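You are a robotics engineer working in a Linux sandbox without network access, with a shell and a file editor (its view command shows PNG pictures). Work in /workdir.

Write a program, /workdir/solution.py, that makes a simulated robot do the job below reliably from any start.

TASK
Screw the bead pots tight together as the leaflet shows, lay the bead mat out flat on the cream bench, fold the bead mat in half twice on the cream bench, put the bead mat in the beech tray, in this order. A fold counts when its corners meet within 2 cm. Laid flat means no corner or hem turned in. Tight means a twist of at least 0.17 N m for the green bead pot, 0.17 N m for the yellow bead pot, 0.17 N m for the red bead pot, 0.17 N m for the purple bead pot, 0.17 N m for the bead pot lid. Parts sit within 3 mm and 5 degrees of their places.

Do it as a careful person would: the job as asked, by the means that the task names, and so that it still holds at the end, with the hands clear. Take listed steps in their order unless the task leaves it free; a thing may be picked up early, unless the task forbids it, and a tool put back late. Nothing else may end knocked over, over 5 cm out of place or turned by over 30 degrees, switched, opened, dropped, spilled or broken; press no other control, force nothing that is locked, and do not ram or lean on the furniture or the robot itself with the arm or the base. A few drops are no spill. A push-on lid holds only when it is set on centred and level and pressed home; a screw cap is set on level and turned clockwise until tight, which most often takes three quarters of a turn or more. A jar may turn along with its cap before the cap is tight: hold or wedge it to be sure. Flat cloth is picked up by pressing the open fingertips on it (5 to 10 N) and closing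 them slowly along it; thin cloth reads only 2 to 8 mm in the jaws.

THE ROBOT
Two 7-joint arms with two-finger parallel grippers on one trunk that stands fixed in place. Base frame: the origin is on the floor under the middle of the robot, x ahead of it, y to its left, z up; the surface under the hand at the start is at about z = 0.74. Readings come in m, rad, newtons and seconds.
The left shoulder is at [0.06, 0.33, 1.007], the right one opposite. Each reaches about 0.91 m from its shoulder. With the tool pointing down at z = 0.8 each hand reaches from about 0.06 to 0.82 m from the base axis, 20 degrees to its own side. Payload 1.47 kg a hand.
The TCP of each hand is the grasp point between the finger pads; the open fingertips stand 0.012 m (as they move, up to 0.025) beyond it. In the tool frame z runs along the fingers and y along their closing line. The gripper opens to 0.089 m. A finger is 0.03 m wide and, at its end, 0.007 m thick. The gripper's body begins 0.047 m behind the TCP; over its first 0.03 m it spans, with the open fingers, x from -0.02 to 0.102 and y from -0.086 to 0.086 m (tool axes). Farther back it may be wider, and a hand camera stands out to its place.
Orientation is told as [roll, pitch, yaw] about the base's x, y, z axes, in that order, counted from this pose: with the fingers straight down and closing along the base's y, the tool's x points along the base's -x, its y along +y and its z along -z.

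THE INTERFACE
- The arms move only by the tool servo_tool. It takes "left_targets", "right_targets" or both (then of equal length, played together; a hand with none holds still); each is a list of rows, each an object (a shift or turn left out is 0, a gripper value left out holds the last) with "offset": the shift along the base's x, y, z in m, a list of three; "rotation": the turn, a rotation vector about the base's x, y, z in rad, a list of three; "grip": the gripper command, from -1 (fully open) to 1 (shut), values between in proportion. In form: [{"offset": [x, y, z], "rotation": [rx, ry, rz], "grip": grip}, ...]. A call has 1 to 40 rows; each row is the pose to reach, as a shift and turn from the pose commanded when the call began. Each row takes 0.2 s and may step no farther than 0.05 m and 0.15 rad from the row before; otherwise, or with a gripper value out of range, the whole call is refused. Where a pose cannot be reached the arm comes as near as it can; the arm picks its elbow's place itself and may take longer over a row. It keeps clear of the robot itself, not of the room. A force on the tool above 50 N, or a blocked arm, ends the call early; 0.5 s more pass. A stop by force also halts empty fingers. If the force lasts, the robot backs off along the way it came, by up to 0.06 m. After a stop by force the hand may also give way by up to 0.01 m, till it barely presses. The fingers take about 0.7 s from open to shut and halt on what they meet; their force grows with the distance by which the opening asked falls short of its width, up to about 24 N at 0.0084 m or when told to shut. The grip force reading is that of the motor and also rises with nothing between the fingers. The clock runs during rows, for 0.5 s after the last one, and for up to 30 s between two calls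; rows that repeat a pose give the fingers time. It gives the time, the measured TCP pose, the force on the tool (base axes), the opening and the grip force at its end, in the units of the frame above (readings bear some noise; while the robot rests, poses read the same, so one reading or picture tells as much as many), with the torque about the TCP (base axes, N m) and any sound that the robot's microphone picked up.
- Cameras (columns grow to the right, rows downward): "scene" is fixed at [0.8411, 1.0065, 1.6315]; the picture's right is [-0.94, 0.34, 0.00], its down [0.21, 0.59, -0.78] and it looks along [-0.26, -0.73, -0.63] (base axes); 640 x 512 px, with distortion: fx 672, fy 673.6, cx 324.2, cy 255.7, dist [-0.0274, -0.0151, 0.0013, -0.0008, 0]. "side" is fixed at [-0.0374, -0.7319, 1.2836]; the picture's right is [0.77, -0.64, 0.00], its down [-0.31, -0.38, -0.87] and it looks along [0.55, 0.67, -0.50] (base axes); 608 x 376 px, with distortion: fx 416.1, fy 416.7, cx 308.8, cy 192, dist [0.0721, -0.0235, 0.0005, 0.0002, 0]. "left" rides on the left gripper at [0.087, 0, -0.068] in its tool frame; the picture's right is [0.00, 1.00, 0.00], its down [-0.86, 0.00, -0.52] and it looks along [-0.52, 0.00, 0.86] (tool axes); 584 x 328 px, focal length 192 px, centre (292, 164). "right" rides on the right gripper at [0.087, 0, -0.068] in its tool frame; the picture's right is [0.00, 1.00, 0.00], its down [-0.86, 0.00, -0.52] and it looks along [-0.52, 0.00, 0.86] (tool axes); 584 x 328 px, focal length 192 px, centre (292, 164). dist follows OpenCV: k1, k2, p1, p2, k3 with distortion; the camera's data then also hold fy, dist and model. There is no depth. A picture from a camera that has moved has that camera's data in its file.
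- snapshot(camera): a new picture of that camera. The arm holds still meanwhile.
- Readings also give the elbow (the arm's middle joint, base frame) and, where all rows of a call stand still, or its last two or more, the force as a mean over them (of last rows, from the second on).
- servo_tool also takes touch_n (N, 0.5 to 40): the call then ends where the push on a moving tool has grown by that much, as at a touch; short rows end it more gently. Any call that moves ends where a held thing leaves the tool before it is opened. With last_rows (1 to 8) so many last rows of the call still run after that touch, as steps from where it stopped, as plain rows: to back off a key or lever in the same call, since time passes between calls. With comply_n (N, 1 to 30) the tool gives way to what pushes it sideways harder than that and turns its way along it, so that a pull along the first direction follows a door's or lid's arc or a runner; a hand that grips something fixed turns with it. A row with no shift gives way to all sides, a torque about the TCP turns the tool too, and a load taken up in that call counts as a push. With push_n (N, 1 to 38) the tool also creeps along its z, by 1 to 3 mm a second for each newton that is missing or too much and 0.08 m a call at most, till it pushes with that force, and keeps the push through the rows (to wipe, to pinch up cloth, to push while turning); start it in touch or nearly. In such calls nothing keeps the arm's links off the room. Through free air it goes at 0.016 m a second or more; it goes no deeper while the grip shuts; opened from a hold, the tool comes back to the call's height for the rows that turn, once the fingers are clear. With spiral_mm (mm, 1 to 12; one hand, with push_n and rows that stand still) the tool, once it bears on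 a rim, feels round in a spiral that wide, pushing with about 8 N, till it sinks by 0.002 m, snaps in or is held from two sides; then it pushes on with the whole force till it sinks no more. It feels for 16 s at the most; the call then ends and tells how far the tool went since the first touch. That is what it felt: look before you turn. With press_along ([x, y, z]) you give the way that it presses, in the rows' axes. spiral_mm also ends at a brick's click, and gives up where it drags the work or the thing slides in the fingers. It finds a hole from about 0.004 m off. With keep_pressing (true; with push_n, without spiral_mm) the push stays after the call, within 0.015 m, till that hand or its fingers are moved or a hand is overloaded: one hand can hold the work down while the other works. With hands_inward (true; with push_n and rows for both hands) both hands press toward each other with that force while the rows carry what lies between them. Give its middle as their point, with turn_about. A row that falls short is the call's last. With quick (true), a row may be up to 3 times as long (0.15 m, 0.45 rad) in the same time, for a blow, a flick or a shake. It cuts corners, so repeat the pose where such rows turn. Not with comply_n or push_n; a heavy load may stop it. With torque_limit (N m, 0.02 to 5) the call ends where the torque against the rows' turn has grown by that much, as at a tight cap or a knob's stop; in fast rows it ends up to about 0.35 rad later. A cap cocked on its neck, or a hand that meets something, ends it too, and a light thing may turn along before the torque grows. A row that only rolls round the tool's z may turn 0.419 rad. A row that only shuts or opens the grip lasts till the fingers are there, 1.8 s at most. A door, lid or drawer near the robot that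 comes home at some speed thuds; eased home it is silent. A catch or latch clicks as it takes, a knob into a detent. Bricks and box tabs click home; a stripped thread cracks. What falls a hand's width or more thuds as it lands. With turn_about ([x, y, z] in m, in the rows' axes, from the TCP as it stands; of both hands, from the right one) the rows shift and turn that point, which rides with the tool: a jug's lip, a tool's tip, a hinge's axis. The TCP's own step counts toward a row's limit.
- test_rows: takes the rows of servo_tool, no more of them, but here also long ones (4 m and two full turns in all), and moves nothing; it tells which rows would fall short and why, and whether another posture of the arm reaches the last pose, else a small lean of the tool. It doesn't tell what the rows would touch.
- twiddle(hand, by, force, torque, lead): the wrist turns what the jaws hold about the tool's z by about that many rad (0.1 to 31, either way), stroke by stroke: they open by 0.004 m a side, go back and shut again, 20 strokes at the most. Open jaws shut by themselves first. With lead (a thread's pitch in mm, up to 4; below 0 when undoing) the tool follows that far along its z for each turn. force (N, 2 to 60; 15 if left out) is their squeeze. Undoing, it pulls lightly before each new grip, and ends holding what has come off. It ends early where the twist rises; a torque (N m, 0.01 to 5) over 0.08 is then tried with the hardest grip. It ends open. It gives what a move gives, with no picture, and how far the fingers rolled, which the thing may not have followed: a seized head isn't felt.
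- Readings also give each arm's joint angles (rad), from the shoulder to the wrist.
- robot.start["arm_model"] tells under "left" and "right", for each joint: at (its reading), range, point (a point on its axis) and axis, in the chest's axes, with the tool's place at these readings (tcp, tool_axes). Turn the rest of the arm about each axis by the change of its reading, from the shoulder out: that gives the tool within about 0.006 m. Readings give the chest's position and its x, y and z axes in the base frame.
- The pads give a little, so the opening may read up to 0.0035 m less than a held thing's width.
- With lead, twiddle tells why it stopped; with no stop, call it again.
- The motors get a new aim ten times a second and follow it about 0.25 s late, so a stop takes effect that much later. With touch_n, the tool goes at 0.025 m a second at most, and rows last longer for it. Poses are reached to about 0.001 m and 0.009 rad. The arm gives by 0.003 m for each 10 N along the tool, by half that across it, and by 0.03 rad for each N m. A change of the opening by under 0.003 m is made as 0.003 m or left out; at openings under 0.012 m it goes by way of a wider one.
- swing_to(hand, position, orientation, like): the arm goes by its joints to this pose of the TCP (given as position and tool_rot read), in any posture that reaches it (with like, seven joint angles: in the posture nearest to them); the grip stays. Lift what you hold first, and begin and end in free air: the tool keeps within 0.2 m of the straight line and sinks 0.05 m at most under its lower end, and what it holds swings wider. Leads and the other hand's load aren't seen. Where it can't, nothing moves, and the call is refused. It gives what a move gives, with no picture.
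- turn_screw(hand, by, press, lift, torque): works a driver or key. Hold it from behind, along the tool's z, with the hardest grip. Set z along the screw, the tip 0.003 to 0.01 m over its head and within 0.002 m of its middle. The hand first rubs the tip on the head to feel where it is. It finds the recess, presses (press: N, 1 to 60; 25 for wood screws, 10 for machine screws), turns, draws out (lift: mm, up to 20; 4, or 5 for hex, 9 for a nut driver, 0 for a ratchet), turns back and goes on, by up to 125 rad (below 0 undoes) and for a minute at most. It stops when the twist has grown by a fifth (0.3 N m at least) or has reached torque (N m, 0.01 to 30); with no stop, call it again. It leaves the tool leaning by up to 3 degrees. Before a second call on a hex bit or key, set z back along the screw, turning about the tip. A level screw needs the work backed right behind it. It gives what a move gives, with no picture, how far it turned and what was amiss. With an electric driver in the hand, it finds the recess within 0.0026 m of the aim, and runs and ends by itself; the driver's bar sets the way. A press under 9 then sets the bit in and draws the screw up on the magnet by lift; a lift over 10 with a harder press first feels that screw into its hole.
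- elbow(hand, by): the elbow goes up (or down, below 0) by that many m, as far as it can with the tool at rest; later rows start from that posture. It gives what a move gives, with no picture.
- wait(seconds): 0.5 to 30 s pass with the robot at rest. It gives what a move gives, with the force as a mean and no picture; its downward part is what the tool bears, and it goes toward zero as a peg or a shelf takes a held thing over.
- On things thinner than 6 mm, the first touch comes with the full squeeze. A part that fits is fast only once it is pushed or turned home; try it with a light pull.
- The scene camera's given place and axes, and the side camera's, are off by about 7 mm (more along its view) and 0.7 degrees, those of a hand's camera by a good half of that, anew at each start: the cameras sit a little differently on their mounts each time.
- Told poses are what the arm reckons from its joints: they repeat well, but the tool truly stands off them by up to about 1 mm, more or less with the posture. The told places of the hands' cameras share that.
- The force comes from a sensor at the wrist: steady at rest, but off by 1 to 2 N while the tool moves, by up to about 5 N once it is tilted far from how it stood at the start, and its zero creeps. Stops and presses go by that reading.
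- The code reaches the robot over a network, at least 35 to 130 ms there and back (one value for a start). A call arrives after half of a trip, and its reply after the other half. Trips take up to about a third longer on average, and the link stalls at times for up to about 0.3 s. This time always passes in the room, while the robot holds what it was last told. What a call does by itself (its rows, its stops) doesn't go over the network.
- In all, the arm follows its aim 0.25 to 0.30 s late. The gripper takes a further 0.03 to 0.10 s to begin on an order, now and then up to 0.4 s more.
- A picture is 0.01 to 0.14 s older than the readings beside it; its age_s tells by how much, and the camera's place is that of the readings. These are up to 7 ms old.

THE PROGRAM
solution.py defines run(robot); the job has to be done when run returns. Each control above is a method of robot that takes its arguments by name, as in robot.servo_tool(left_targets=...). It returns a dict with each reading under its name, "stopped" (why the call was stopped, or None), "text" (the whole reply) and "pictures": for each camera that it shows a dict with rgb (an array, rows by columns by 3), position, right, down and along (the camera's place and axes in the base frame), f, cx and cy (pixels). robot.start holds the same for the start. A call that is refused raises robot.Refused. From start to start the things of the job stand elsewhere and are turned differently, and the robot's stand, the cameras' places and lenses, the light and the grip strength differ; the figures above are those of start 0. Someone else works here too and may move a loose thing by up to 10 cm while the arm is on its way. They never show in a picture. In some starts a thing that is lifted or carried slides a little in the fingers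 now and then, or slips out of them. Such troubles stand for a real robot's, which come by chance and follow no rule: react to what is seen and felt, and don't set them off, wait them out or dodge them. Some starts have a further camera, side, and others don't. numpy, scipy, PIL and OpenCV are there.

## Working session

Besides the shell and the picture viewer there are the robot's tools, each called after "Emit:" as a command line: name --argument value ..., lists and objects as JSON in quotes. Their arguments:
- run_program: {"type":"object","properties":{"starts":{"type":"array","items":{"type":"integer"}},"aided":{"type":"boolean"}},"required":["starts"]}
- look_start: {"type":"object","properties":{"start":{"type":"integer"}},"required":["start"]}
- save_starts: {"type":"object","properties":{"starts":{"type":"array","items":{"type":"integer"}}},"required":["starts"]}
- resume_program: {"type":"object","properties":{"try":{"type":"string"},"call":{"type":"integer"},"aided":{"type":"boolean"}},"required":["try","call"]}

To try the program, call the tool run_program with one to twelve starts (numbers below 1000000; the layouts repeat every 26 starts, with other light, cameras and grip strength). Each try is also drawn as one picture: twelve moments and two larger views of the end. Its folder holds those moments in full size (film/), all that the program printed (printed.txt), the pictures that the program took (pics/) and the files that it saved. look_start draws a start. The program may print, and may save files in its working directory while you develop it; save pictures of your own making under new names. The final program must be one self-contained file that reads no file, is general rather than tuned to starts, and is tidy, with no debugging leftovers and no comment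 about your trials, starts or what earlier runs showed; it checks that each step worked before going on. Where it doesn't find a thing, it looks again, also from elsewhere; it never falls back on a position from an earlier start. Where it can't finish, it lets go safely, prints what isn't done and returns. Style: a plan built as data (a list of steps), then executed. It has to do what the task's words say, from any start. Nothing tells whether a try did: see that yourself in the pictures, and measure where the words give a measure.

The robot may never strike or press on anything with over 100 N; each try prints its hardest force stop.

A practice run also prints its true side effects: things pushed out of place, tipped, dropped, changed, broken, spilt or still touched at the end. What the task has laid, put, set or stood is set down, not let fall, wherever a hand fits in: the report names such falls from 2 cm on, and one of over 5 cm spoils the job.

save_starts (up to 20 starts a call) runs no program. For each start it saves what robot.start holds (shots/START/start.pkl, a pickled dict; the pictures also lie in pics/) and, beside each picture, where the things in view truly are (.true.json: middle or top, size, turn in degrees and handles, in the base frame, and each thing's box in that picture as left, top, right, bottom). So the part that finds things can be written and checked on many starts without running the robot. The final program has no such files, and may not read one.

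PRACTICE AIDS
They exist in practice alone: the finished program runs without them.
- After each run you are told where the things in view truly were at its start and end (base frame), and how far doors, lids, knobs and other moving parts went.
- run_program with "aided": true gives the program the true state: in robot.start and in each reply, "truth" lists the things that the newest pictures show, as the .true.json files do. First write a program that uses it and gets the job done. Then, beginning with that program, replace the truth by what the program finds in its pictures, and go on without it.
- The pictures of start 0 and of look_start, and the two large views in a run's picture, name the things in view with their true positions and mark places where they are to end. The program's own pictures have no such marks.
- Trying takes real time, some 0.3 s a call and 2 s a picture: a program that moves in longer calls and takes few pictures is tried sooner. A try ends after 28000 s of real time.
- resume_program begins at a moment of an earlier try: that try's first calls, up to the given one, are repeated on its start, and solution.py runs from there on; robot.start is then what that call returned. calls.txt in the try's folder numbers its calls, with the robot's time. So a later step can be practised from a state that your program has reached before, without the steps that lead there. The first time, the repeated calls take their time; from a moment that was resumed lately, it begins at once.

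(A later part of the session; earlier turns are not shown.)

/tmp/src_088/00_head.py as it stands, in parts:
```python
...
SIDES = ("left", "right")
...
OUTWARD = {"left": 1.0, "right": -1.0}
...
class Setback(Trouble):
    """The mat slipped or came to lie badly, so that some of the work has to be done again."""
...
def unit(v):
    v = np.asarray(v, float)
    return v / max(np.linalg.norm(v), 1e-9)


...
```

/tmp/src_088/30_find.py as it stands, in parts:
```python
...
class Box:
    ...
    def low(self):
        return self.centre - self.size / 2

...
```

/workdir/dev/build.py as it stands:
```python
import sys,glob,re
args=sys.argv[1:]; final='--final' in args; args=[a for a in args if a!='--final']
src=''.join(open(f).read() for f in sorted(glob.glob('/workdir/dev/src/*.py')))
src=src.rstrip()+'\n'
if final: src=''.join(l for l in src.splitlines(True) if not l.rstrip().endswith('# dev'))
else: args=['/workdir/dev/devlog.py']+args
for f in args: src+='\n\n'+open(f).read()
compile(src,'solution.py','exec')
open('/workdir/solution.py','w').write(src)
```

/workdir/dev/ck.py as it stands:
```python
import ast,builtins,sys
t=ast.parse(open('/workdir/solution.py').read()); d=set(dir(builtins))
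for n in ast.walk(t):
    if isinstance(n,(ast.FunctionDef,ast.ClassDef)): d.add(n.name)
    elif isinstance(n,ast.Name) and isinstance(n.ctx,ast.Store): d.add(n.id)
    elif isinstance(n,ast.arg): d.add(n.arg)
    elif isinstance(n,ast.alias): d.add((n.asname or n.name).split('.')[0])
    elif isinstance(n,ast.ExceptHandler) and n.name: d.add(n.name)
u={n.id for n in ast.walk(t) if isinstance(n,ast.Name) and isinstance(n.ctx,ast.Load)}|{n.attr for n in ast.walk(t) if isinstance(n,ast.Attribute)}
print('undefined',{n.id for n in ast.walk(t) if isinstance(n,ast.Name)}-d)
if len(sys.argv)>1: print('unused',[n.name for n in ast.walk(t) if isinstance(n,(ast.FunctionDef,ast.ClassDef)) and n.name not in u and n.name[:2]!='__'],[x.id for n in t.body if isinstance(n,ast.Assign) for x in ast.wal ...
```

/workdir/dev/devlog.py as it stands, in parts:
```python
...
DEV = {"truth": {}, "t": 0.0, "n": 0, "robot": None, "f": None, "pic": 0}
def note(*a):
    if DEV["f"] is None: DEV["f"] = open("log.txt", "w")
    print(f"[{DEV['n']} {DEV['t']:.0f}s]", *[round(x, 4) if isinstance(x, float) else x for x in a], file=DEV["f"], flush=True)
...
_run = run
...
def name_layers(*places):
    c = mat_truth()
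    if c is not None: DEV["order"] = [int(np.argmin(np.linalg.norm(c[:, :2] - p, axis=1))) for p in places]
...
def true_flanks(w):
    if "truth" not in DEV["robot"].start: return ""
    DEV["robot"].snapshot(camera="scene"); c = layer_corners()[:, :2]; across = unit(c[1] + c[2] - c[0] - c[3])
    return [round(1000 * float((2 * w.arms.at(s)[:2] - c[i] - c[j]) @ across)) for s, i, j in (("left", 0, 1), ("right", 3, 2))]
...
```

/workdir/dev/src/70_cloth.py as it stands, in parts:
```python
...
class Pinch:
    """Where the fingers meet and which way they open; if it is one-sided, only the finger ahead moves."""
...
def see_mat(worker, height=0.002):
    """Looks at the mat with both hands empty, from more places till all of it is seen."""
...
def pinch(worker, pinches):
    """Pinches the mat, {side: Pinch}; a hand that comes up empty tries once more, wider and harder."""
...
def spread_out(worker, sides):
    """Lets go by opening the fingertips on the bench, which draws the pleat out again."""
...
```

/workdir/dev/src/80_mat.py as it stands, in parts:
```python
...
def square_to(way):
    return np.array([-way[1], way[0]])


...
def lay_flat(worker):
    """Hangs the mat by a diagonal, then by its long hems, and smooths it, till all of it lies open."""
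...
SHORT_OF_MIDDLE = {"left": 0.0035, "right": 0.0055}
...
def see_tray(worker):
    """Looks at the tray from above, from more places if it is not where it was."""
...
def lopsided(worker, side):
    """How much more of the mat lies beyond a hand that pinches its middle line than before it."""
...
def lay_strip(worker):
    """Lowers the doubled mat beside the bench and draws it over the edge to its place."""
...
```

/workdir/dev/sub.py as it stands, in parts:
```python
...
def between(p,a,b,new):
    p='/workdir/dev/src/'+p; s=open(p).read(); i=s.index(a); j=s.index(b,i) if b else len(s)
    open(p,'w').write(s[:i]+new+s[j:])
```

```bash
cd /workdir/dev; cat src/80_mat.py
```

```text
# ---------------------------------------------------------------- laying the mat flat

TIP_DEPTH = 0.026
LAYING_MOVES = 40


def square_to(way):
    return np.array([-way[1], way[0]])


def tip_pinch(xy, inward):
    return Pinch(xy + TIP_DEPTH * inward, square_to(inward), 0.044)


def hem_pinch(tip, partner):
    """A pinch by a corner that closes along the hem which leads to another corner."""
    arm, other = tip.arms_toward(partner)
    along = unit(partner - tip.xy)
    inward = square_to(along) * np.sign(square_to(along) @ other)
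    along = arm if abs(arm @ inward) < 0.2 else along
    return Pinch(tip.xy + 0.046 * along + 0.018 * inward, -along, 0.04, one_sided=True)


def loose_tip(worker, shape):
    """The tip of a heap that is most likely a corner of the mat and that the left hand can get at."""
    scene = worker.scene

    def merit(tip):
        inside = tip.xy + TIP_DEPTH * tip.inward
        cramped = max(0.06 - scene.gap(np.array([*above(inside, 0.02), 0.0])), 0, scene.bench.outside(inside) + 0.02)
        trails = tip.angle < 2.0 and tip.inward @ worker.trailing < -0.6
        return (dist(tip.xy, shape.centre) - 0.04 * max(tip.angle - 1.6, 0) + 0.12 * trails - 3 * cramped
                + 3 * min(spare_reach("left", above(inside, 0.03)), 0))

    return max(shape.tips(widest=math.pi), key=merit)


def trail_out(worker, tip):
    """Hangs the mat by a tip and trails it out to the left; returns the tip at its far end."""
    arms, scene = worker.arms, worker.scene
    end = np.array([scene.bench.low[0] + 0.14, min(scene.bench.high[1] - 0.07, mat_line(scene) + 0.36, 0.64)])
    worker.rest("right")
    pinch(worker, {"left": tip_pinch(tip.xy, tip.inward)})
    hang_by_one(worker, "left", end - 0.52 * ALONG_Y, MAT_DIAGONAL + 0.005, -math.pi / 2 - heading(tip.inward))
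    lay_down(worker, "left", end, ALONG_Y, 0.52)
    shape = outline_of_mat(worker, look_down(worker, {"right": end - 0.36 * ALONG_Y}))
    if not shape.found:
        raise Setback("the bead mat's far end is not to be seen")
    return max(shape.tips(widest=math.pi), key=lambda far: dist(far.xy, arms.at("left")[:2]))


def hang_diagonal(worker, shape):
    """Finds a diagonal by trailing the mat, draws it taut and lays it down, so that the other corners trail."""
    tip = trail_out(worker, loose_tip(worker, shape))
    diagonal = worker.arms.at("left")[:2] - tip.xy
    if diagonal[1] < 0.2:
        raise Setback("the bead mat stays bunched up")
    pinch(worker, {"right": tip_pinch(tip.xy, unit(tip.inward + unit(diagonal)))})
    hang_by_two(worker, 0.1, 0.26, slack=0.012)
    draw_taut(worker, MAT_DIAGONAL - 2 * TIP_DEPTH - 0.008, 2.0)
    draw_along(worker, ((-0.05, 0.26), (-0.05, 0.16), (0.1, 0.06), (0.225, DRAG_HEIGHT)))
    spread_out(worker, SIDES)


def hem_flaw(hem):
    """How unlike a long hem that lies straight the line between two tips is."""
    left, right = hem
    bends = [math.acos(min(tip.arms_toward(other.xy)[0] @ unit(other.xy - tip.xy), 1)) for tip, other in (hem, hem[::-1])]
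    return (sum(bends) + 0.7 * sum(abs(tip.angle - math.pi / 2) for tip in hem)
            + 15 * abs(dist(left.xy, right.xy) - MAT_LONG + 0.005))


def crossing(hem, other):
    """Where two hems cross, well away from their ends; or None."""
    a, b, c, d = (tip.xy for tip in (*hem, *other))
    shares = np.linalg.lstsq(np.array([b - a, c - d]).T, c - a, rcond=None)[0]
    return a + shares[0] * (b - a) if np.abs(shares - 0.5).max() < 0.42 else None


def hem_shows(view, hem, notch):
    """How clearly a hem shows, near a notch in the outline, as a dark line on the layer under it."""
    way, cell = unit(hem[0].xy - hem[1].xy), 0.0006
    along, across = np.meshgrid(np.arange(-0.1, 0.1, cell), np.arange(-0.016, 0.016, cell), indexing="ij")
    points = above(notch + along[..., None] * way + across[..., None] * square_to(way), 0.003)
    on_mat = ndimage.minimum_filter(view.sample(mat_share(view) * view.clear, points) > 0.6, 15)
    lines = on_mat * ndimage.gaussian_filter(view.sample(view.light, points), (2, 1.6), order=(0, 2))
    best = np.zeros(lines.shape[1])
    for row in lines[::5]:
        best = ndimage.maximum_filter1d(best, 3) + row
    note("shows", round(best.max(), 3), hem[0].xy.round(2), hem[1].xy.round(2))  # dev
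    return best.max()


def graspable(scene, hem):
    """Whether two corners lie so that each hand can get at one."""
    left, right = (tip.xy for tip in hem)
    return (dist(left, right) > 0.26 and unit(left - right)[1] > 0.4
            and all(scene.bench.outside(tip.xy + TIP_DEPTH * tip.inward) < -0.008 and scene.tray.outside(tip.xy) > 0.015
                    and spare_reach(side, above(tip.xy, 0.03)) > -0.08 for side, tip in zip(SIDES, hem)))


def free_hem(worker, shape):
    """Two corners, the left one first, with a long hem between them that nothing lies on; or None."""
    def flaw(hem):
        return hem_flaw(hem) + 0.8 * (worker.trailing @ (hem[0].xy + hem[1].xy - 2 * shape.centre) < 0)

    hems = sorted(itertools.combinations(sorted(shape.tips(), key=lambda tip: -tip.xy[1]), 2), key=flaw)
    note("hems", [(round(float(flaw(hem)), 2), (hem[0].xy * 100).round().tolist(), (hem[1].xy * 100).round().tolist()) for hem in hems[:2]])  # dev
    if not hems or flaw(hems[0]) > 2.0:
        return None
    best = hems[0]
    for rival in hems[1:]:
        notch = crossing(best, rival)
        if notch is not None and hem_flaw(rival) < 2.6 and 0.4 < shape.share < 0.7:
            view = look_down(worker, {"left" if notch[1] > 0 else "right": notch}, 0.085)[0]
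            show_notch(view, notch)  # dev
            best = max((best, rival), key=lambda hem: hem_shows(view, hem, notch))
            break
    return best if graspable(worker.scene, best) else None


def lay_by_hem(worker, shape, hem, overturn=False):
    """Hangs the mat by a long hem and lays it out with that hem leading, if need be on its other face."""
    left, right = hem
    near = square_to(left.xy - right.xy) @ (shape.centre - right.xy) < 0 and not overturn
    pinch(worker, {"left": hem_pinch(left, right.xy), "right": hem_pinch(right, left.xy)})
    hang_by_two(worker, 0.32 if near else 0.1, 0.28, slack=0.012)
    draw_taut(worker, MAT_LONG - 0.06, 1.2)
    if near:
        draw_along(worker, ((0.32, 0.27), (0.2, 0.2), (0.07, DRAG_HEIGHT + 0.012), (0.045, DRAG_HEIGHT)))
        spread_out(worker, SIDES)
    elif overturn:
        draw_along(worker, ((-0.07, 0.27), (-0.07, 0.19), (0.17, 0.07), (0.25, 0.055)))
        release(worker, SIDES)
    else:
        draw_along(worker, ((-0.03, 0.27), (-0.03, 0.17), (0.17, DRAG_HEIGHT + 0.012), (0.275, DRAG_HEIGHT)))
        spread_out(worker, SIDES)


def scrape(worker, shape, hem):
    """Draws the mat by its sound hem over the bench's edge, which opens a flap under it or turns that one up."""
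    left, right = hem
    lay_by_hem(worker, shape, hem, overturn=square_to(left.xy - right.xy) @ (shape.centre - right.xy) < 0)


def sound_hem(worker, shape):
    """The long hem that lies opposite the worst corner, if the hands can take it; or None."""
    worst = np.argmax(shape.lacks + np.roll(shape.lacks, 1) + shape.diagonal_lacks + 0.02 * shape.blunt)
    ends = shape.corners[[0, 1] if worst > 1 else [3, 2]]
    hem = tuple(min(shape.tips(widest=math.pi), key=lambda tip: dist(tip.xy, corner)) for corner in ends)
    return hem if hem_flaw(hem) < 1.8 and graspable(worker.scene, hem) else None


def smooth(worker, shape):
    """Strokes the two corners of the side or diagonal that lacks most apart."""
    lack, first, apart_by = max([(lack, first, 1) for first, lack in enumerate(shape.lacks)]
                                + [(lack - 0.015, first, 2) for first, lack in enumerate(shape.diagonal_lacks)])
    ends = sorted(shape.corners[[first, (first + apart_by) % 4]], key=heading, reverse=True)
    strokes, length = {}, np.clip(lack / 2 + 0.015, 0.03, 0.05)
    for side, corner, other in zip(SIDES, ends, ends[::-1]):
        outward = unit(corner - shape.centre)
        strokes[side] = corner - 0.024 * outward, length * unit(unit(corner - other) + 0.25 * outward)
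    stroke(worker, strokes)


def fetch(worker, shape):
    """Lifts the mat off the tray, pinched well away from the rim, and lays it on the bench."""
    grid = shape.grid
    xy, _ = grid.best(np.minimum(ndimage.distance_transform_edt(shape.mask) * grid.cell, 0.025) - ~shape.mask
                      + np.minimum(np.abs(worker.scene.tray.outside(grid.points)), 0.06)
                      - 0.01 * np.linalg.norm(grid.points - shape.centre, axis=-1))
    worker.rest("left")
    pinch(worker, {"right": Pinch(xy, ALONG_Y)})
    hang_by_one(worker, "right", xy, 0.3, 0.0)
    abandon_mat(worker)


def since(moves, *marks):
    """The moves that were made after the last one of some kinds."""
    return list(itertools.takewhile(lambda move: move not in marks, reversed(moves)))


def next_move(worker, shape, before, moves):
    """What to do next to a mat that has had some moves, with the arguments for it; None once it lies flat."""
    bench, tray, lack = worker.scene.bench, worker.scene.tray, shape.lacks.max()
    note("flat?", round(shape.share, 3), (shape.lacks * 1000).round(), round(shape.dents * 1000), shape.blunt * 1)  # dev
    if tray.outside(shape.centre) < 0.03:
        return fetch, ()
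    strokes = len(since(moves, fetch, hang_diagonal, lay_by_hem, scrape))
    placed = (bench.outside(shape.rim).max() < 0.01 and tray.outside(shape.rim).min() > 0
              and shape.rim[:, 0].max() < bench.low[0] + 0.34)
    hems = since(moves, hang_diagonal, scrape).count(lay_by_hem)
    tucked = shape.blunt.any() and (lack > 0.0155 or shape.dents > 0.014)
    if placed and not tucked:
        if shape.share > 0.955 and lack < 0.013 + 0.001 * strokes and shape.dents < 0.011 + 0.001 * strokes:
            return None
        spread = shape.share > (0.72 if strokes or moves[-2:] == [lay_by_hem] * 2 else 0.86)
        helps = not strokes or shape.shortfall < before.shortfall - 0.008 or (strokes < 2 and lack < 0.02)
        if spread and helps and strokes < 5:
            return smooth, ()
    if placed and shape.share > (0.78 if hems > 1 else 0.86) and scrape not in moves[-2:] and (hem := sound_hem(worker, shape)):
        return scrape, (hem,)
    strip = shape.share > 0.47 and shape.box.size[0] * shape.box.size[1] < 0.6 * MAT_LONG * MAT_SHORT
    hopeful = (strip or shape.share > 0.65 or moves[-1:] in ([hang_diagonal], [scrape])
               or (moves and shape.share > before.share + 0.06))
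    if hopeful and hems < 4 and (hem := free_hem(worker, shape)):
        return lay_by_hem, (hem,)
    return hang_diagonal, ()


def lay_flat(worker):
    """Hangs the mat by a diagonal, then by its long hems, and smooths it, till all of it lies open."""
    moves, shape = [], None
    for _ in range(LAYING_MOVES):
        before, shape = shape, see_mat(worker)
        choice = next_move(worker, shape, before, moves)
        if choice is None:
            return
        move, arguments = choice
        moves.append(move)
        note("ACT", move.__name__.split("_")[-1])  # dev
        try:
            move(worker, shape, *arguments)
        except Setback:
            note("setback", sys.exc_info()[1])  # dev
            abandon_mat(worker)
    raise Trouble("the bead mat would not lie flat")


# ---------------------------------------------------------------- folding the mat and putting it away

OVERHANG, FROM_HEM = 0.03, 0.048
EDGE_OVERHANG, FROM_CORNERS = 0.039, 0.07
SHORT_OF_MIDDLE = {"left": 0.0035, "right": 0.0055}
FINGER_THICKNESS = 0.007


def see_tray(worker):
    """Looks at the tray from above, from more places if it is not where it was."""
    scene, views = worker.scene, []
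    for aside in (0.0, 0.12, -0.12):
        views += look_down(worker, {"right": scene.tray.centre + aside * ALONG_Y})
        if tray := find_tray(views, scene.bench, scene.tray):
            note("tray", tray.centre, round(tray.yaw, 3), DEV["truth"].get("beech tray", {}).get("centre"), DEV["truth"].get("beech tray", {}).get("yaw"))  # dev
            scene.tray = tray
            return tray
    raise Trouble("the tray is nowhere to be seen")


def left_rim(tray):
    """The middle of the tray's left rim, and the way that leads out of the tray over it."""
    out, depth = max(((toward(tray.yaw + turn * math.pi / 2), tray.size[turn % 2]) for turn in range(4)),
                     key=lambda option: option[0][1])
    return tray.centre + out * depth / 2, out


def strip_place(scene):
    """Where the middle of the first fold is to lie, and the way along it from the tray."""
    rim, out = left_rim(scene.tray)
    along = unit(out + ALONG_Y)
    slide = np.clip(scene.bench.low[0] + 0.17 - (rim + 0.14 * along)[0], -0.05, 0.05)
    overhang = OVERHANG + 0.055 * max(out @ square_to(along), 0)
    middle = rim - slide * square_to(out) + (MAT_LONG / 2 - overhang) * along
    return middle - (MAT_SHORT / 4 - 0.01) * square_to(along), along


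def check_fold(shape, size, slack):
    """Layers that miss each other make the outline larger than the packet, or dent it."""
    over = shape.box.size - size
    note("folded?", (over * 1000).round(1), round((dist(*shape.corners[[0, 3]]) - MAT_SHORT / 2) * 1000), round(shape.share, 3), round(shape.dents * 1000), layers(), "GAP", gaps())  # dev
    if (over > slack).any() or over.min() < -0.022 or shape.dents > slack[1] - 0.002:
        raise Setback("the corners of the fold do not meet")


def lopsided(worker, side):
    """How much more of the mat lies beyond a hand that pinches its middle line than before it."""
    arms, view = worker.arms, worker.look(side)
    inward = unit(arms.at(other_side(side)) - arms.at(side))[:2]
    depths, spans = np.meshgrid(np.arange(0.01, 0.06, 0.01), np.arange(0.06, 0.16, 0.001), indexing="ij")
    beyond, before = (view.sample(mat_share(view), above(arms.at(side)[:2] + depths[..., None] * inward + sign * spans[..., None]
                                                         * square_to(inward) * OUTWARD[side], 0.002)) > 0.5 for sign in (1, -1))
    return 0.001 * np.median(beyond.sum(1) - before.sum(1))


def fold_lengthwise(worker):
    """Lifts the mat by its middle line, so that the halves hang together, and lays it with one end on the tray's rim."""
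    DEV["turn"] = 0.0  # dev
    see_tray(worker)
    near_left, near_right, far_right, far_left = see_mat(worker).corners
    name_layers(far_left, near_left, near_right, far_right)  # dev
    ends = {"left": (near_left + far_left) / 2, "right": (near_right + far_right) / 2}
    along = unit(ends["left"] - ends["right"])
    pinch(worker, {side: Pinch(end - 0.02 * OUTWARD[side] * along + SHORT_OF_MIDDLE[side] * square_to(along), square_to(along))
                   for side, end in ends.items()})
    misses = [lopsided(worker, side) for side in SIDES]
    note("lopsided", np.array(misses) * 1000, true_flanks(worker))  # dev
    if max(map(abs, misses)) > 0.02:
        raise Setback("the bead mat was not taken by its middle")
    lay_strip(worker)


def lay_strip(worker):
    """Lowers the doubled mat beside the bench and draws it over the edge to its place."""
    scene = worker.scene
    end, along = strip_place(scene)
    way, angle = -square_to(along), heading(along)
    start = end - way * (end[0] - scene.bench.low[0] + 0.045) / way[0]
    middle, first_angle, _ = hands_line(worker.arms)
    swing(worker, [(*middle, first_angle, 0.18), (*start, math.pi / 2, 0.19), (*start, math.pi / 2, 0.1)], settle=1)
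    swing(worker, [(*(start + 0.1 * way), angle, DRAG_HEIGHT + 0.012), (*end, angle, DRAG_HEIGHT)],
          step=0.022, settle=1, right_higher=TRAY_HEIGHT + 0.003)
    note("drawn", layers(True), on_rim(worker))  # dev
    slip_off(worker, way, 0.02)
    scene.mat_at, worker.trailing = end - 0.05 * way, unit(ALONG_Y - ALONG_X)


def slanting(side, tip, height, way, tilt, width=0.0):
    """A hand with its lower fingertip at a place and its fingers slanting down along a way, or against it if tilt < 0."""
    sign = 1 if way[1] < 0.5 else -1
    pose = Pose(np.zeros(3), heading(way) - math.pi / 2 + OUTWARD[side] * math.pi * (sign < 0), width=width, roll=sign * tilt)
    _, across, along = pose.axes.T
    return replace(pose, at=above(tip, height) - tip_length(width) * along + width / 2 * across * np.sign(across[2]))


def drawn_off(pose):
    """Where a slanting hand stands once it has left the edge that it held."""
    return pose.over(pose.at[:2] - 0.036 * unit(pose.axes[:2, 2]), pose.height + 0.028)


def slanted(side, tip, height, way, tilt):
    """A shut hand that slants as much as its reach allows, up to a tilt."""
    poses = [slanting(side, tip, height, way, less) for less in np.linspace(tilt, math.copysign(0.15, tilt), 14)]
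    return next((pose for pose in poses if reaches(side, pose, drawn_off(pose))), poses[-1])


def feel_floor(arms, side, pose):
    """Lowers a hand from just over a pose till it touches and lifts it free; returns its height over the pose."""
    free = arms.read(side, "ft_force")[2]
    arms.go(side, pose.raised(-0.005), step=0.0015, touch_n=3)
    pressed = max(arms.read(side, "ft_force")[2] - free, 0)
    note("floor", arms.pose(side).height - pose.height, pressed)  # dev
    arms.rows(side, [{"offset": [0, 0, 0.0015 + 0.0003 * pressed]}] * 2)
    return arms.pose(side).height - pose.height


def scoop(worker, side, way, tilt, stations, on_floor):
    """Runs the lower fingertip under an edge and shuts the jaws; stations are (its place, its height, the opening)."""
    arms = worker.arms

    def poses(tilt):
        return [slanting(side, xy, height + FINGER_THICKNESS * math.sin(tilt), way, tilt, width)
                for xy, height, width in stations]

    while tilt > 0.75 and not reaches(side, poses(tilt)[0], margin=0.055):
        tilt -= 0.05
    for tilt in (tilt, tilt - 0.12, tilt - 0.24):
        start, *onward = poses(tilt)
        worker.travel(side, start.raised(0.085 - stations[0][1]), settle=0)
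        if not (arms.go(side, start.raised(0.025), step=0.02) or arms.go(side, start.raised(0.005), step=0.005, settle=1)):
            break
        arms.go(side, arms.pose(side).over(arms.at(side), 0.11), step=0.02)
    else:
        raise Miss("a hand cannot get at the edge of the bead mat")
    higher = feel_floor(arms, side, start) if on_floor else 0.0
    closeup(worker, side)  # dev
    arms.go(side, *(pose.raised(higher) for pose in onward), step=0.008, settle=3)
    worker.pinches[side] = Pinch(stations[-1][0], way)
    note("scooped", side, round(higher, 4), arms.opening(side), arms.read(side, "ft_force"), layers(True), on_rim(worker))  # dev
    if not pinching(worker, side):
        draw_off(worker, side, 0.03)
        raise Miss("the edge of the bead mat could not be taken")
    return tilt


def draw_off(worker, side, width):
    """Opens a slanting hand a little and draws it off the mat."""
    arms = worker.arms
    pose = arms.pose(side)
    back = drawn_off(pose)
    arms.go(side, pose.raised(0.003, width=width / 2), pose.raised(0.005, width=width), settle=1)
    arms.go(side, back, back.raised(0.05, roll=pose.roll * 0.6), leaned(side, back.raised(0.1, roll=0.0)), step=0.02)
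    worker.pinches.clear()


def take_from_rim(worker, side, strip):
    """Takes both layers of the end that juts over the tray's rim; returns the fingertips' place and tilt."""
    rim, out = left_rim(worker.scene.tray)
    along = toward(strip.box.yaw)
    views = look_down(worker, {"right": strip.corners[1] + 0.05 * ALONG_X}, 0.16)
    raised = Shape(views, Grid.around(rim, 0.16, 0.002), TRAY_HEIGHT + 0.002)
    if not raised.found:
        raise Miss("the bead mat no longer lies on the tray's rim")
    near, far = (raised.rim[np.argmax(raised.rim @ (sign * square_to(along) - along))] for sign in (1, -1))
    edge = near + FROM_HEM * unit(far - near)
    depth = min((rim - edge) @ out / (along @ out) - 0.0105, 0.022)
    note("end", "depth", depth, on_rim(worker))  # dev
    if depth < -0.002:
        raise Setback("the bead mat does not jut over the tray's rim")
    tip = edge + depth * along
    worker.rest(other_side(side))
    stations = [(edge - 0.015 * along, TRAY_FLOOR, 0.052), *((tip, TRAY_FLOOR + rise, width) for rise, width in (
        (0.0, 0.052), (0.006, 0.04), (0.012, 0.027), (0.015, 0.014), (0.016, 0.0)))]
    return tip, scoop(worker, side, along, 0.98, stations, on_floor=True)


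def fold_across(worker):
    """Turns the end that lies on the tray's rim over like a page, onto the other end."""
    strip = see_mat(worker)
    check_fold(strip, (MAT_LONG, MAT_SHORT / 2), (0.028, 0.02))
    along, (near, _, _, far) = toward(strip.box.yaw), strip.corners
    goal = near + (FROM_HEM - 0.003) * unit(far - near)
    side = "right" if reaches("right", slanted("right", goal - 0.02 * along, 0.02, along, -0.8)) else "left"
    tip, tilt = take_from_rim(worker, side, strip)
    goal = goal - (MAT_LONG - dist(tip, goal) - 0.001) * along
    last = slanted(side, goal, 0.02, along, -0.85).roll
    turn = [slanting(side, tip + (goal - tip) * (1 - math.cos(math.pi * share)) / 2,
                     0.03 - 0.009 * share + 0.115 * math.sin(math.pi * share), along,
                     tilt - (tilt + last) * share) for share in np.linspace(0.1, 1, 10)]
    move_mat(worker, {side: [worker.arms.pose(side).raised(0.012), *turn]}, step=0.02, settle=1, upright=False)
    note("turned", last, layers(True))  # dev
    draw_off(worker, side, 0.016)
    note("off", layers(True), tops())  # dev
    worker.rest("right")
    corner = near + 0.02 * unit(far - near)
    iron(worker, "left", corner - 0.085 * along, corner)
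    worker.scene.mat_at = goal - 0.07 * along


def iron(worker, side, start, end):
    """Brushes along just over the packet with shut fingertips, which lays a curled hem down, and presses that flat."""
    arms = worker.arms
    pose = touch_poses(worker, {side: (start, unit(end - start))}, 0.0)[side].raised(0.008)
    touch_down(worker, {side: pose})
    arms.go(side, leaned(side, pose.over(end)), step=0.012)
    arms.rows(side, [{}] * 8, push_n=8)
    arms.go(side, arms.pose(side).raised(0.01), arms.pose(side).raised(0.07), step=0.02)
    note("ironed", layers(True))  # dev


def slide_to_edge(worker):
    """Slides the packet under two fingertips till its loose hems jut over the bench's edge."""
    arms, scene = worker.arms, worker.scene
    packet = see_mat(worker)
    check_fold(packet, (MAT_LONG / 2, MAT_SHORT / 2), (0.016, 0.016))
    middle, along = packet.box.centre, toward(packet.box.yaw)
    end = np.array([scene.bench.low[0] - EDGE_OVERHANG + packet.box.size[1] / 2, max(middle[1], -0.12)])
    turn = wrap(math.pi / 2 - packet.box.yaw)
    worker.rest("left")
    touch_down(worker, {"right": touch_poses(worker, {"right": (middle, along)}, 0.07)["right"].raised(0.003)})
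    shares = np.linspace(0, 1, 3 + int(dist(middle, end) / 0.012))
    arms.rows("right", [{}] * 5 + [{"offset": [*(share * (end - middle)), 0.0], "rotation": [0, 0, share * turn]}
                                   for share in (*shares, 1, 1)], push_n=5)
    arms.go("right", arms.pose("right").raised(0.01), arms.pose("right").raised(0.07), step=0.02)
    DEV["turn"] = turn  # dev
    note("slid", layers(True), tops())  # dev
    corner = np.array([scene.bench.low[0] - 0.03, end[1] + packet.box.size[0] / 2 - 0.02])
    pose = Pose(above(corner, tip_length(0)), -math.pi / 2, width=0.0)
    arms.go("right", pose.raised(0.06), pose.raised(0.025), step=0.03)
    arms.go("right", pose.raised(-0.026), step=0.01, settle=3)
    note("bent", layers(True)); closeup(worker, "right")  # dev
    arms.go("right", pose.over(corner - 0.02 * ALONG_X).raised(-0.026), pose.over(corner - 0.025 * ALONG_X).raised(0.08), step=0.02)
    note("bent", layers(True), tops())  # dev
    scene.mat_at = end


def take_from_edge(worker):
    """Takes all layers of the packet where they jut over the bench's edge; returns how deep they lie in the jaws."""
    packet, bench_edge = see_mat(worker), worker.scene.bench.low[0]
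    open_end, closed_end = packet.corners[:2]
    edge = open_end + FROM_CORNERS * unit(closed_end - open_end)
    depth = min(bench_edge - edge[0] - 0.007, 0.028)
    note("end", "depth", depth, bench_edge, DEV["truth"].get("cream bench", {}).get("centre"), edge, layer_corners())  # dev
    if depth < 0.012:
        raise Miss("the bead mat does not jut over the bench's edge")
    tip = edge + depth * ALONG_X
    worker.rest("left")
    stations = [(edge - 0.016 * ALONG_X, -0.03, 0.062), *((tip, *stage) for stage in (
        (-0.03, 0.062), (-0.018, 0.045), (-0.01, 0.028), (-0.006, 0.014), (-0.005, 0.0)))]
    return depth, scoop(worker, "right", ALONG_X, min(0.6 + 3.2 * (bench_edge - 0.237), 0.98), stations, on_floor=False)


def put_in_tray(worker):
    """Hangs the packet by its loose hems and lays it in the tray, trailing."""
    tray = see_tray(worker)
    _, out = left_rim(tray)
    depth, tilt = take_from_edge(worker)
    tip = worker.pinches["right"].xy
    middle = tray.centre + square_to(out) * (np.clip(tray.centre[0] - 0.52, 0, 0.02) + FROM_CORNERS - MAT_LONG / 4)
    stations = [(tip, 0.03, ALONG_X, tilt), (tip + 0.02 * ALONG_X, 0.1, ALONG_X, 0.6), (tip + 0.05 * ALONG_X, 0.16, ALONG_X, 0.45),
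                (middle - 0.04 * out, 0.16, -out, 0.45), (middle - 0.075 * out, 0.125, -out, 0.5),
                (middle - 0.035 * out, 0.095, -out, 0.7), (middle + 0.02 * out, 0.042, -out, 0.84),
                (middle + (MAT_SHORT / 4 - depth + 0.005) * out, 0.029, -out, 0.84)]
    DEV["turn"] = DEV.get("turn", 0) + heading(-out)  # dev
    move_mat(worker, {"right": [slanting("right", *station) for station in stations[:3]]}, 0.02, upright=False)  # dev
    note("hung", layers(True), tops()); closeup(worker, "right"); stations = stations[3:]  # dev
    move_mat(worker, {"right": [slanting("right", *station) for station in stations]}, 0.02, 1, upright=False)
    note("laid", worker.arms.read("right", "ft_force"), layers(True))  # dev
    draw_off(worker, "right", 0.02)
    worker.scene.mat_at = tray.centre
    shape = see_mat(worker, TRAY_FLOOR + 0.004)
    note("in tray", tray.outside(shape.rim).max())  # dev
    check_fold(shape, (MAT_LONG / 2, MAT_SHORT / 2), (0.015, 0.015))
    if tray.outside(shape.rim).max() > 0:
        raise Setback("the bead mat hangs over the tray's rim")
```

```bash
cd /workdir/dev; cat src/70_cloth.py; grep -n "def bed" -A22 x/*.py | head -40
```

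```text
# ---------------------------------------------------------------- handling the mat

DRAG_HEIGHT = 0.031
ALONG_X, ALONG_Y = np.eye(2)


@dataclass(frozen=True)
class Pinch:
    """Where the fingers meet and which way they open; if it is one-sided, only the finger ahead moves."""
    xy: np.ndarray
    across: np.ndarray
    width: float = 0.04
    one_sided: bool = False

    @property
    def slide(self):
        """The hand's shift for each unit by which the jaws open."""
        return self.across / 2 * self.one_sided


def bring_hands(worker, poses):
    """Brings one or both hands to their poses through free air; a hand that is in the way goes first."""
    arms = worker.arms
    for side in sorted(poses, key=lambda side: -dist(poses[side].at, arms.at(other_side(side)))):
        other = other_side(side)
        if dist(poses[side].at[:2], arms.at(other)[:2]) < 0.2 and not pinching(worker, other) and (
                other not in poses or dist(poses[other].at, arms.at(other)) > 0.01):
            worker.rest(other)
        worker.travel(side, poses[side], settle=0)


def look_down(worker, spots, height=0.25):
    """Views of the bench from above, {side: place to look at}."""
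    poses = {}
    for side, xy in spots.items():
        pose = Pose(above((max(xy[0] + 0.07, 0.22 + 0.8 * height), xy[1]), height), 0.0, 0.4, 0.0)
        while not reaches(side, pose):
            pose = pose.over(pose.at[:2] + 0.02 * unit(SHOULDER[side][:2] - pose.at[:2]), pitch=pose.pitch * 0.85)
        poses[side] = replace(pose, yaw=float(np.clip(0.0, *yaw_range(side, pose.at))))
    bring_hands(worker, poses)
    worker.arms.follow({side: [pose] for side, pose in poses.items()}, settle=1)
    return [worker.look(side) for side in spots]


def outline_of_mat(worker, views, height=0.002):
    scene = worker.scene
    shape = Shape(views, Grid(scene.bench.low - (0.06, 0.04), scene.bench.high - (0.06, 0.0), 0.002), height)
    if shape.found:
        scene.note_mat(shape.grid.value(shape.mask, scene.grid.points) > 0.5)
    show(worker, views, shape)  # dev
    return shape


def see_mat(worker, height=0.002):
    """Looks at the mat with both hands empty, from more places till all of it is seen."""
    scene, views = worker.scene, []
    for forward, aside in ((0.0, 0.0), (-0.06, 0.06), (0.05, -0.06), (0.0, 0.35), (0.0, -0.35)):
        x, y = scene.mat_at + (forward, aside)
        sides = [side for side in SIDES if OUTWARD[side] * y > -0.22]
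        views += look_down(worker, {side: (x, y + OUTWARD[side] * 0.13 * (len(sides) - 1)) for side in sides})
        shape = outline_of_mat(worker, views, height)
        if shape.whole or (shape.found and scene.bench.outside(shape.rim).max() > 0):
            break
    if not shape.found:
        raise Trouble("the bead mat is nowhere to be seen")
    return shape


def pinching(worker, side):
    return side in worker.pinches and 0.0006 < worker.arms.opening(side) < 0.022


def touch_poses(worker, spots, width, margin=REACH_MARGIN):
    """Poses with the fingertips just over the bench, {side: (place, way in which the jaws open)}, that have room."""
    def options(side, xy, across):
        for yaw in yaws_like(side, xy, heading(across) + math.pi / 2, math.pi):
            yield leaned(side, Pose(above(xy, tip_length(width) + 0.004), yaw, width=width), margin)

    def cost(poses):
        balls = {side: hand_balls([pose], width)[0] for side, pose in poses.items()}
        gap = min(worker.scene.gap(own[own[:, 3] > 0.01]).min() for own in balls.values())
        balls = {side: balls.get(side, worker.balls(side)) for side in SIDES}
        return (100 * max(0.02 - gap, 0) + 100 * max(0.04 - apart(*balls.values()).min(), 0)
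                + 0.1 * sum(abs(pose.yaw - OUTWARD[side] * 1.2) for side, pose in poses.items()))

    choices = itertools.product(*(options(side, *spot) for side, spot in spots.items()))
    return min((dict(zip(spots, poses)) for poses in choices), key=cost)


def touch_down(worker, poses):
    """Lowers the hands to their poses, or till they bear on the mat."""
    arms = worker.arms
    bring_hands(worker, {side: pose.raised(0.07) for side, pose in poses.items()})
    arms.follow({side: [pose.raised(0.025)] for side, pose in poses.items()}, step=0.025, settle=1)
    if any(dist(arms.at(side), pose.raised(0.025).at) > 0.012 for side, pose in poses.items()):
        raise Setback("a hand cannot get at the bead mat")
    arms.follow({side: [pose] for side, pose in poses.items()}, step=0.005, settle=1, touch_n=12)


def work_jaws(arms, slides, widths, force):
    """Presses the fingertips on and takes the jaws through some openings, while each hand slides along."""
    arms.call("servo_tool", push_n=force, **{
        f"{side}_targets": [{}] * 4 + [{"grip": grip_value(width), "offset": [*(slide * (width - widths[0])), 0.0]}
                                       for width in (*widths[1:], widths[-1])] for side, slide in slides.items()})


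def pinch(worker, pinches):
    """Pinches the mat, {side: Pinch}; a hand that comes up empty tries once more, wider and harder."""
    arms = worker.arms
    for wider in (0.0, 0.015):
        empty = {side: grip for side, grip in pinches.items() if not pinching(worker, side)}
        if empty:
            width = min(max(grip.width for grip in empty.values()) + wider, FULL_OPENING)
            touch_down(worker, touch_poses(worker, {side: (grip.xy + grip.slide * width, grip.across)
                                                    for side, grip in empty.items()}, width))
            work_jaws(arms, {side: grip.slide for side, grip in empty.items()}, np.linspace(width, 0, 8 + 4 * (width > 0.06)),
                      10 if wider else 8)
            worker.pinches.update(empty)
            arms.follow({side: [arms.pose(side).raised(0.012)] for side in empty}, step=0.012)
            note("pinched", {side: (arms.opening(side), round(arms.pose(side).height, 4)) for side in empty})  # dev
    if not all(pinching(worker, side) for side in pinches):
        raise Setback("the bead mat could not be pinched")


def move_mat(worker, paths, step=0.03, settle=0, upright=True):
    """Takes the pinching hands through lists of poses."""
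    stopped = worker.arms.persist(paths, step, settle, upright)
    if not all(pinching(worker, side) for side in paths):
        raise Setback("the bead mat slipped from the fingers")
    if stopped:
        raise Setback("a hand could not follow its way with the bead mat")


def turned_yaw(side, xy, yaw):
    """The yaw in the wrist's range that is the same as a yaw, or nearest to it."""
    low, high = yaw_range(side, xy)
    return float(np.clip((low + high) / 2 + wrap(yaw - (low + high) / 2), low - 0.15, high + 0.15))


def hang_by_one(worker, side, xy, height, turn):
    """Lifts the mat with one hand and lets it hang over a place, turned by an angle."""
    pose = worker.arms.pose(side)
    lifted = pose.over(pose.at, height)
    move_mat(worker, {side: [lifted, lifted.over(xy, yaw=turned_yaw(side, xy, pose.yaw + turn))]}, settle=3)


def hands_line(arms):
    """The middle between the hands, the heading from the right one to the left one, and their distance."""
    left, right = (arms.at(side)[:2] for side in SIDES)
    return (left + right) / 2, math.pi / 2 + wrap(heading(left - right) - math.pi / 2), dist(left, right)


def swing(worker, stations, span=None, step=0.03, settle=0, right_higher=0.0):
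    """Takes both pinching hands through stations: (x and y of their middle, heading of their line, height)."""
    poses = {side: worker.arms.pose(side) for side in SIDES}
    middle, angle, now = hands_line(worker.arms)
    stations = np.array([(*middle, angle, poses["left"].height), *stations])
    stations = np.concatenate([np.linspace(a, b, 2 + int(abs(b[2] - a[2]) / 0.3))[1:] for a, b in zip(stations, stations[1:])])
    move_mat(worker, {side: [Pose(above((x, y) + OUTWARD[side] * (span or now) / 2 * toward(turned), height),
                                  pose.yaw + turned - angle).raised(right_higher * (side == "right"))
                             for x, y, turned, height in stations]
                      for side, pose in poses.items()}, step, settle)


def draw_taut(worker, longest, tension):
    """Moves the pinching hands apart till the mat pulls."""
    arms = worker.arms
    poses = {side: arms.pose(side) for side in SIDES}
    _, angle, span = hands_line(arms)
    way = toward(angle)

    def pull():
        return (arms.read("right", "ft_force") - arms.read("left", "ft_force"))[:2] @ way

    arms.rows("left", [{}] * 3)
    loose, gain, pulls = pull(), 0.0, []
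    while span + gain < longest and pull() - loose < tension:
        gain += 0.005 * tension
        move_mat(worker, {side: [pose.over(pose.at[:2] + OUTWARD[side] * gain / 2 * way)]
                          for side, pose in poses.items()}, settle=2)
        pulls.append(round(float(pull() - loose), 1))  # dev
    note("span", span + gain, pulls[-4:], len(pulls), mat_state(True))  # dev


def hang_by_two(worker, ahead, height, slack=0.0):
    """Lifts the mat with both hands and hangs it along the bench's edge, so far ahead of it."""
    middle, angle, span = hands_line(worker.arms)
    place = (worker.scene.bench.low[0] + ahead, mat_line(worker.scene))
    swing(worker, [(*middle, angle, height * 0.9), (*place, math.pi / 2, height)], span - slack, settle=1)


def draw_along(worker, stations):
    """Draws the mat that both hands hold through stations: (distance ahead of the bench's edge, height)."""
    scene = worker.scene
    edge, y = scene.bench.low[0], mat_line(scene)
    swing(worker, [(edge + ahead, y, math.pi / 2, height) for ahead, height in stations], step=0.022, settle=1)
    worker.trailing = ALONG_X * np.sign(stations[-2][0] - stations[-1][0])
    scene.mat_at = np.array([edge + stations[-1][0], y]) + 0.1 * worker.trailing
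    note("laid", mat_state(True))  # dev


def release(worker, sides):
    """Opens the fingers where they are and lifts them clear."""
    arms = worker.arms
    arms.call("servo_tool", **{f"{side}_targets": [{"grip": grip_value(0.035)}] for side in sides})
    arms.follow({side: [arms.pose(side).raised(0.07)] for side in sides}, step=0.03)
    for side in sides:
        del worker.pinches[side]


def lay_down(worker, side, end, way, run):
    """Lowers the mat that hangs from one hand while moving along a way, so that it trails behind."""
    pose = worker.arms.pose(side)
    stations = ((run, pose.height - 0.015), (run - 0.12, pose.height - 0.055), (0.04, DRAG_HEIGHT + 0.008), (0.0, DRAG_HEIGHT))
    note("hung", mat_state(True))  # dev
    move_mat(worker, {side: [pose.over(end - way * back, height) for back, height in stations]}, step=0.025, settle=1)
    worker.scene.mat_at = end - way * pose.height / 2
    note("laid", mat_state(True))  # dev


def spread_out(worker, sides):
    """Lets go by opening the fingertips on the bench, which draws the pleat out again."""
    arms, slides = worker.arms, {}
    for side in sides:
        across = toward(arms.pose(side).yaw + math.pi / 2)
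        outward = np.sign(across @ (arms.at(side) - arms.at(other_side(side)))[:2])
        slides[side] = outward * across / 2 * worker.pinches.pop(side).one_sided
    arms.follow({side: [arms.pose(side).over(arms.at(side), tip_length(0) + 0.003)] for side in sides}, step=0.01)
    work_jaws(arms, slides, np.linspace(0, 0.05, 7), 5)
    arms.follow({side: [arms.pose(side).raised(0.08)] for side in sides}, step=0.03)


def slip_off(worker, way, wipe):
    """Lets go of a fold; the trailing finger stays where it is, then wipes the pleat over."""
    arms, width = worker.arms, 0.027
    rows = [{"grip": grip_value(width * share), "offset": [*(way * width / 2 * share), 0.0]} for share in (0.33, 0.66, 1, 1)]
    rows += [{"offset": [*(way * (width / 2 + wipe * share)), rise]}
             for share, rise in ((0.33, 0.002), (0.66, 0.004), (1, 0.008), (1, 0.04), (1, 0.075))]
    arms.call("servo_tool", **{f"{side}_targets": rows for side in worker.pinches})
    worker.pinches.clear()


def abandon_mat(worker):
    """Brings what a hand still holds of the mat over the bench, lowers it, lets go and lifts the hands clear."""
    arms, scene = worker.arms, worker.scene
    keeper = next((side for side in SIDES if pinching(worker, side) and arms.pose(side).height > 0.07), None)
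    for side in set(worker.pinches) - {keeper}:
        release(worker, [side])
    if keeper:
        pose, outward = arms.pose(keeper), OUTWARD[keeper] * ALONG_Y
        scene.mat_at = np.array([scene.bench.low[0] + 0.17, mat_line(scene)])
        worker.rest(other_side(keeper))
        stations = (pose.at, 0.4), (scene.mat_at - 0.1 * outward, 0.4), (scene.mat_at + 0.2 * outward, 0.05)
        arms.persist({keeper: [pose.over(*station) for station in stations]}, step=0.025)
        release(worker, [keeper])
    for side in SIDES:
        if arms.pose(side).height < 0.1:
            arms.go(side, arms.pose(side).over(arms.at(side), 0.12))
        if arms.jammed(side):
            arms.go(side, arms.pose(side).over(arms.at(side), 0.25))
            arms.resettle(side, worker.rest_pose(side).at)


def stroke(worker, strokes):
    """Presses the shut fingertips on the mat and draws them along, {side: (start, shift)}."""
    arms = worker.arms
    touch_down(worker, touch_poses(worker, strokes, 0.0, 0.04))
    arms.call("servo_tool", push_n=4, **{
        f"{side}_targets": [{}] * 5 + [{"offset": [*(share * shift), 0.0]} for share in np.linspace(0, 1, 7)]
        for side, (_, shift) in strokes.items()})
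    arms.follow({side: [arms.pose(side).raised(0.07)] for side in strokes}, step=0.03)


x/bed.py:27:def bed(robot):
x/bed.py-28-    w = Worker(robot); survey(w); clear_pots(w); note("STEP lay"); return w
x/bed.py-29-def resumed(robot):
x/bed.py-30-    w = bare_worker(robot)
x/bed.py-31-    for part in TOWER:
x/bed.py-32-        if part.name in DEV["truth"] and len(w.scene.stack) == 1: w.scene.places[part] = np.array(DEV["truth"][part.name]["centre"][:2])
x/bed.py-33-    return w
```

```bash
cd /workdir/dev; cat > /tmp/e.py <<'EOF'
from sub import *
between('80_mat.py', '    corner = np.array([scene.bench.low[0] - 0.03, end[1]', '    scene.mat_at = end\n\n\ndef take_from_edge', '')
between('80_mat.py', 'def fold_lengthwise(worker):', 'def lay_strip(worker):', '''def take_by_middle(worker):
    """Pinches the flat mat at both ends of its middle line; returns by how much the worse hand missed that line."""
    near_left, near_right, far_right, far_left = see_mat(worker).corners
    name_layers(far_left, near_left, near_right, far_right)  # dev
    ends = {"left": (near_left + far_left) / 2, "right": (near_right + far_right) / 2}
    along = unit(ends["left"] - ends["right"])
    pinch(worker, {side: Pinch(end - 0.02 * OUTWARD[side] * along + SHORT_OF_MIDDLE[side] * square_to(along), square_to(along))
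                   for side, end in ends.items()})
    misses = [lopsided(worker, side) - 0.002 for side in SIDES]
    note("lopsided", np.array(misses) * 1000 + 2, true_flanks(worker))  # dev
    return max(map(abs, misses))


def fold_lengthwise(worker):
    """Lifts the mat by its middle line, so that the halves hang together, and lays it with one end on the tray's rim."""
    DEV["turn"] = 0.0  # dev
    see_tray(worker)
    for slack in (0.0105, 0.0115, 0.0135, 0.017):
        if take_by_middle(worker) < slack:
            return lay_strip(worker)
        spread_out(worker, SIDES)
        lay_flat(worker)
    raise Setback("the bead mat was not taken by its middle")


''')
EOF
PYTHONPATH=. python3 /tmp/e.py; sed -n '/^def slide_to_edge/,/^def take_from_edge/p' src/80_mat.py | tail -8; cat sub.py; cat x/bed.py | head -28; ./fl.sh 088 'lopsided|drawn' 150 | head -60
```

```text
                                   for share in (*shares, 1, 1)], push_n=5)
    arms.go("right", arms.pose("right").raised(0.01), arms.pose("right").raised(0.07), step=0.02)
    DEV["turn"] = turn  # dev
    note("slid", layers(True), tops())  # dev
    scene.mat_at = end


def take_from_edge(worker):
def sub(p,*pairs):
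    p='/workdir/dev/src/'+p; s=open(p).read()
    for a,b in pairs:
        assert s.count(a)==1,(p,a,s.count(a))
        s=s.replace(a,b)
    open(p,'w').write(s)
def between(p,a,b,new):
    p='/workdir/dev/src/'+p; s=open(p).read(); i=s.index(a); j=s.index(b,i) if b else len(s)
    open(p,'w').write(s[:i]+new+s[j:])
def clear_pots(w):
    """test bed only: sets the pots along the bench's ends, by the truth"""
    a, s = w.arms, w.scene
    w.landmarks.clear(); w.sightings.clear()
    for part in TOWER: s.places[part] = np.array(DEV["truth"][part.name]["centre"][:2])
    for part in sorted(TOWER, key=lambda p: s.places[p][0]) + [None] + list(TOWER):
        if part is None: w.rest("left"); w.rest("right"); DEV["robot"].snapshot(camera="scene"); continue
        if abs(DEV["truth"][part.name]["centre"][1] - s.bench.centre[1]) > .49: continue
        for attempt in range(2):
            DEV["robot"].snapshot(camera="scene") if attempt else None
            xy = s.places[part] = np.array(DEV["truth"][part.name]["centre"][:2])
            found = grasps(w, part, SIDES, (0.0, 0.35, 0.6, -0.35, 0.8, 1.0))
            if not found: break
            _, side, pose = found[0]
            if dist(xy, a.at(other_side(side))[:2]) < .35: w.rest(other_side(side))
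            w.travel(side, pose.raised(.05), settle=0); a.go(side, pose, step=.02)
            if abs(a.grip(side, 0.0) - .05) > .005:
                a.grip(side, .075); a.go(side, pose.raised(.06)); continue
            w.moved(part)
            pts = s.grid.points
            score = OUTWARD[side] * pts[..., 1] + .35 * pts[..., 0] - 5 * (s.room(pts) < .033) - 5 * ~upright_reach(side, pts)
            to = s.grid.best(score)[0]
            pose = replace(pose, width=None)
            goal = Pose(above(to, hang_of(s, part)), min(yaws_like(side, to, math.pi / 2, math.pi), key=lambda y: abs(y - pose.yaw)))
            a.go(side, pose.raised(.09), goal.raised(.09), goal.raised(.003), step=.045); a.grip(side, .056); a.go(side, goal.raised(.08))
            w.moved(part, to); break
def bed(robot):
    w = Worker(robot); survey(w); clear_pots(w); note("STEP lay"); return w
== 2
274 lopsided [5. 8.] [-4,3]
277 drawn L[-8,2,7]R[-13,1,10] rim b34/17 t31/27
== 3
== 5
214 lopsided [3. 3.] [7,0]
217 drawn L[5,-3,15]R[-6,-1,6] rim b24/15 t24/21
== 6
216 lopsided [16. 1.] [16,4]
219 drawn L[22,10,0]R[0,17,16] rim b31/27 t15/43
== 8
144 lopsided [6. 5.] [-4,3]
147 drawn L[-6,4,2]R[-10,4,7] rim b36/16 t30/23
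272 lopsided [10. 7.] [-5,3]
275 drawn L[-6,0,3]R[-4,2,10] rim b32/17 t29/27
== 13
195 lopsided [7. 6.] [1,1]
198 drawn L[-1,7,3]R[1,11,2] rim b39/27 t28/29
== 16
== 17
154 lopsided [15. 0.] [4,6]
157 drawn L[12,10,3]R[-6,14,7] rim b38/22 t24/29
== 19
254 lopsided [15. 4.] [14,6]
257 drawn L[22,8,-2]R[-7,14,27] rim b34/10 t22/37
== 20
== 23
== 25
257 lopsided [4. 7.] [-2,-5]
260 drawn L[-6,-11,9]R[5,-5,1] rim b25/15 t30/16
```

```bash
cd /workdir/dev; cat > x/full.py <<'EOF'
def MAIN(robot):
    DEV["cap"] = 1000
    _run(robot)
EOF
python3 build.py x/full.py && python3 ck.py; cp -r src /tmp/src_093
```

```text
undefined set()
```

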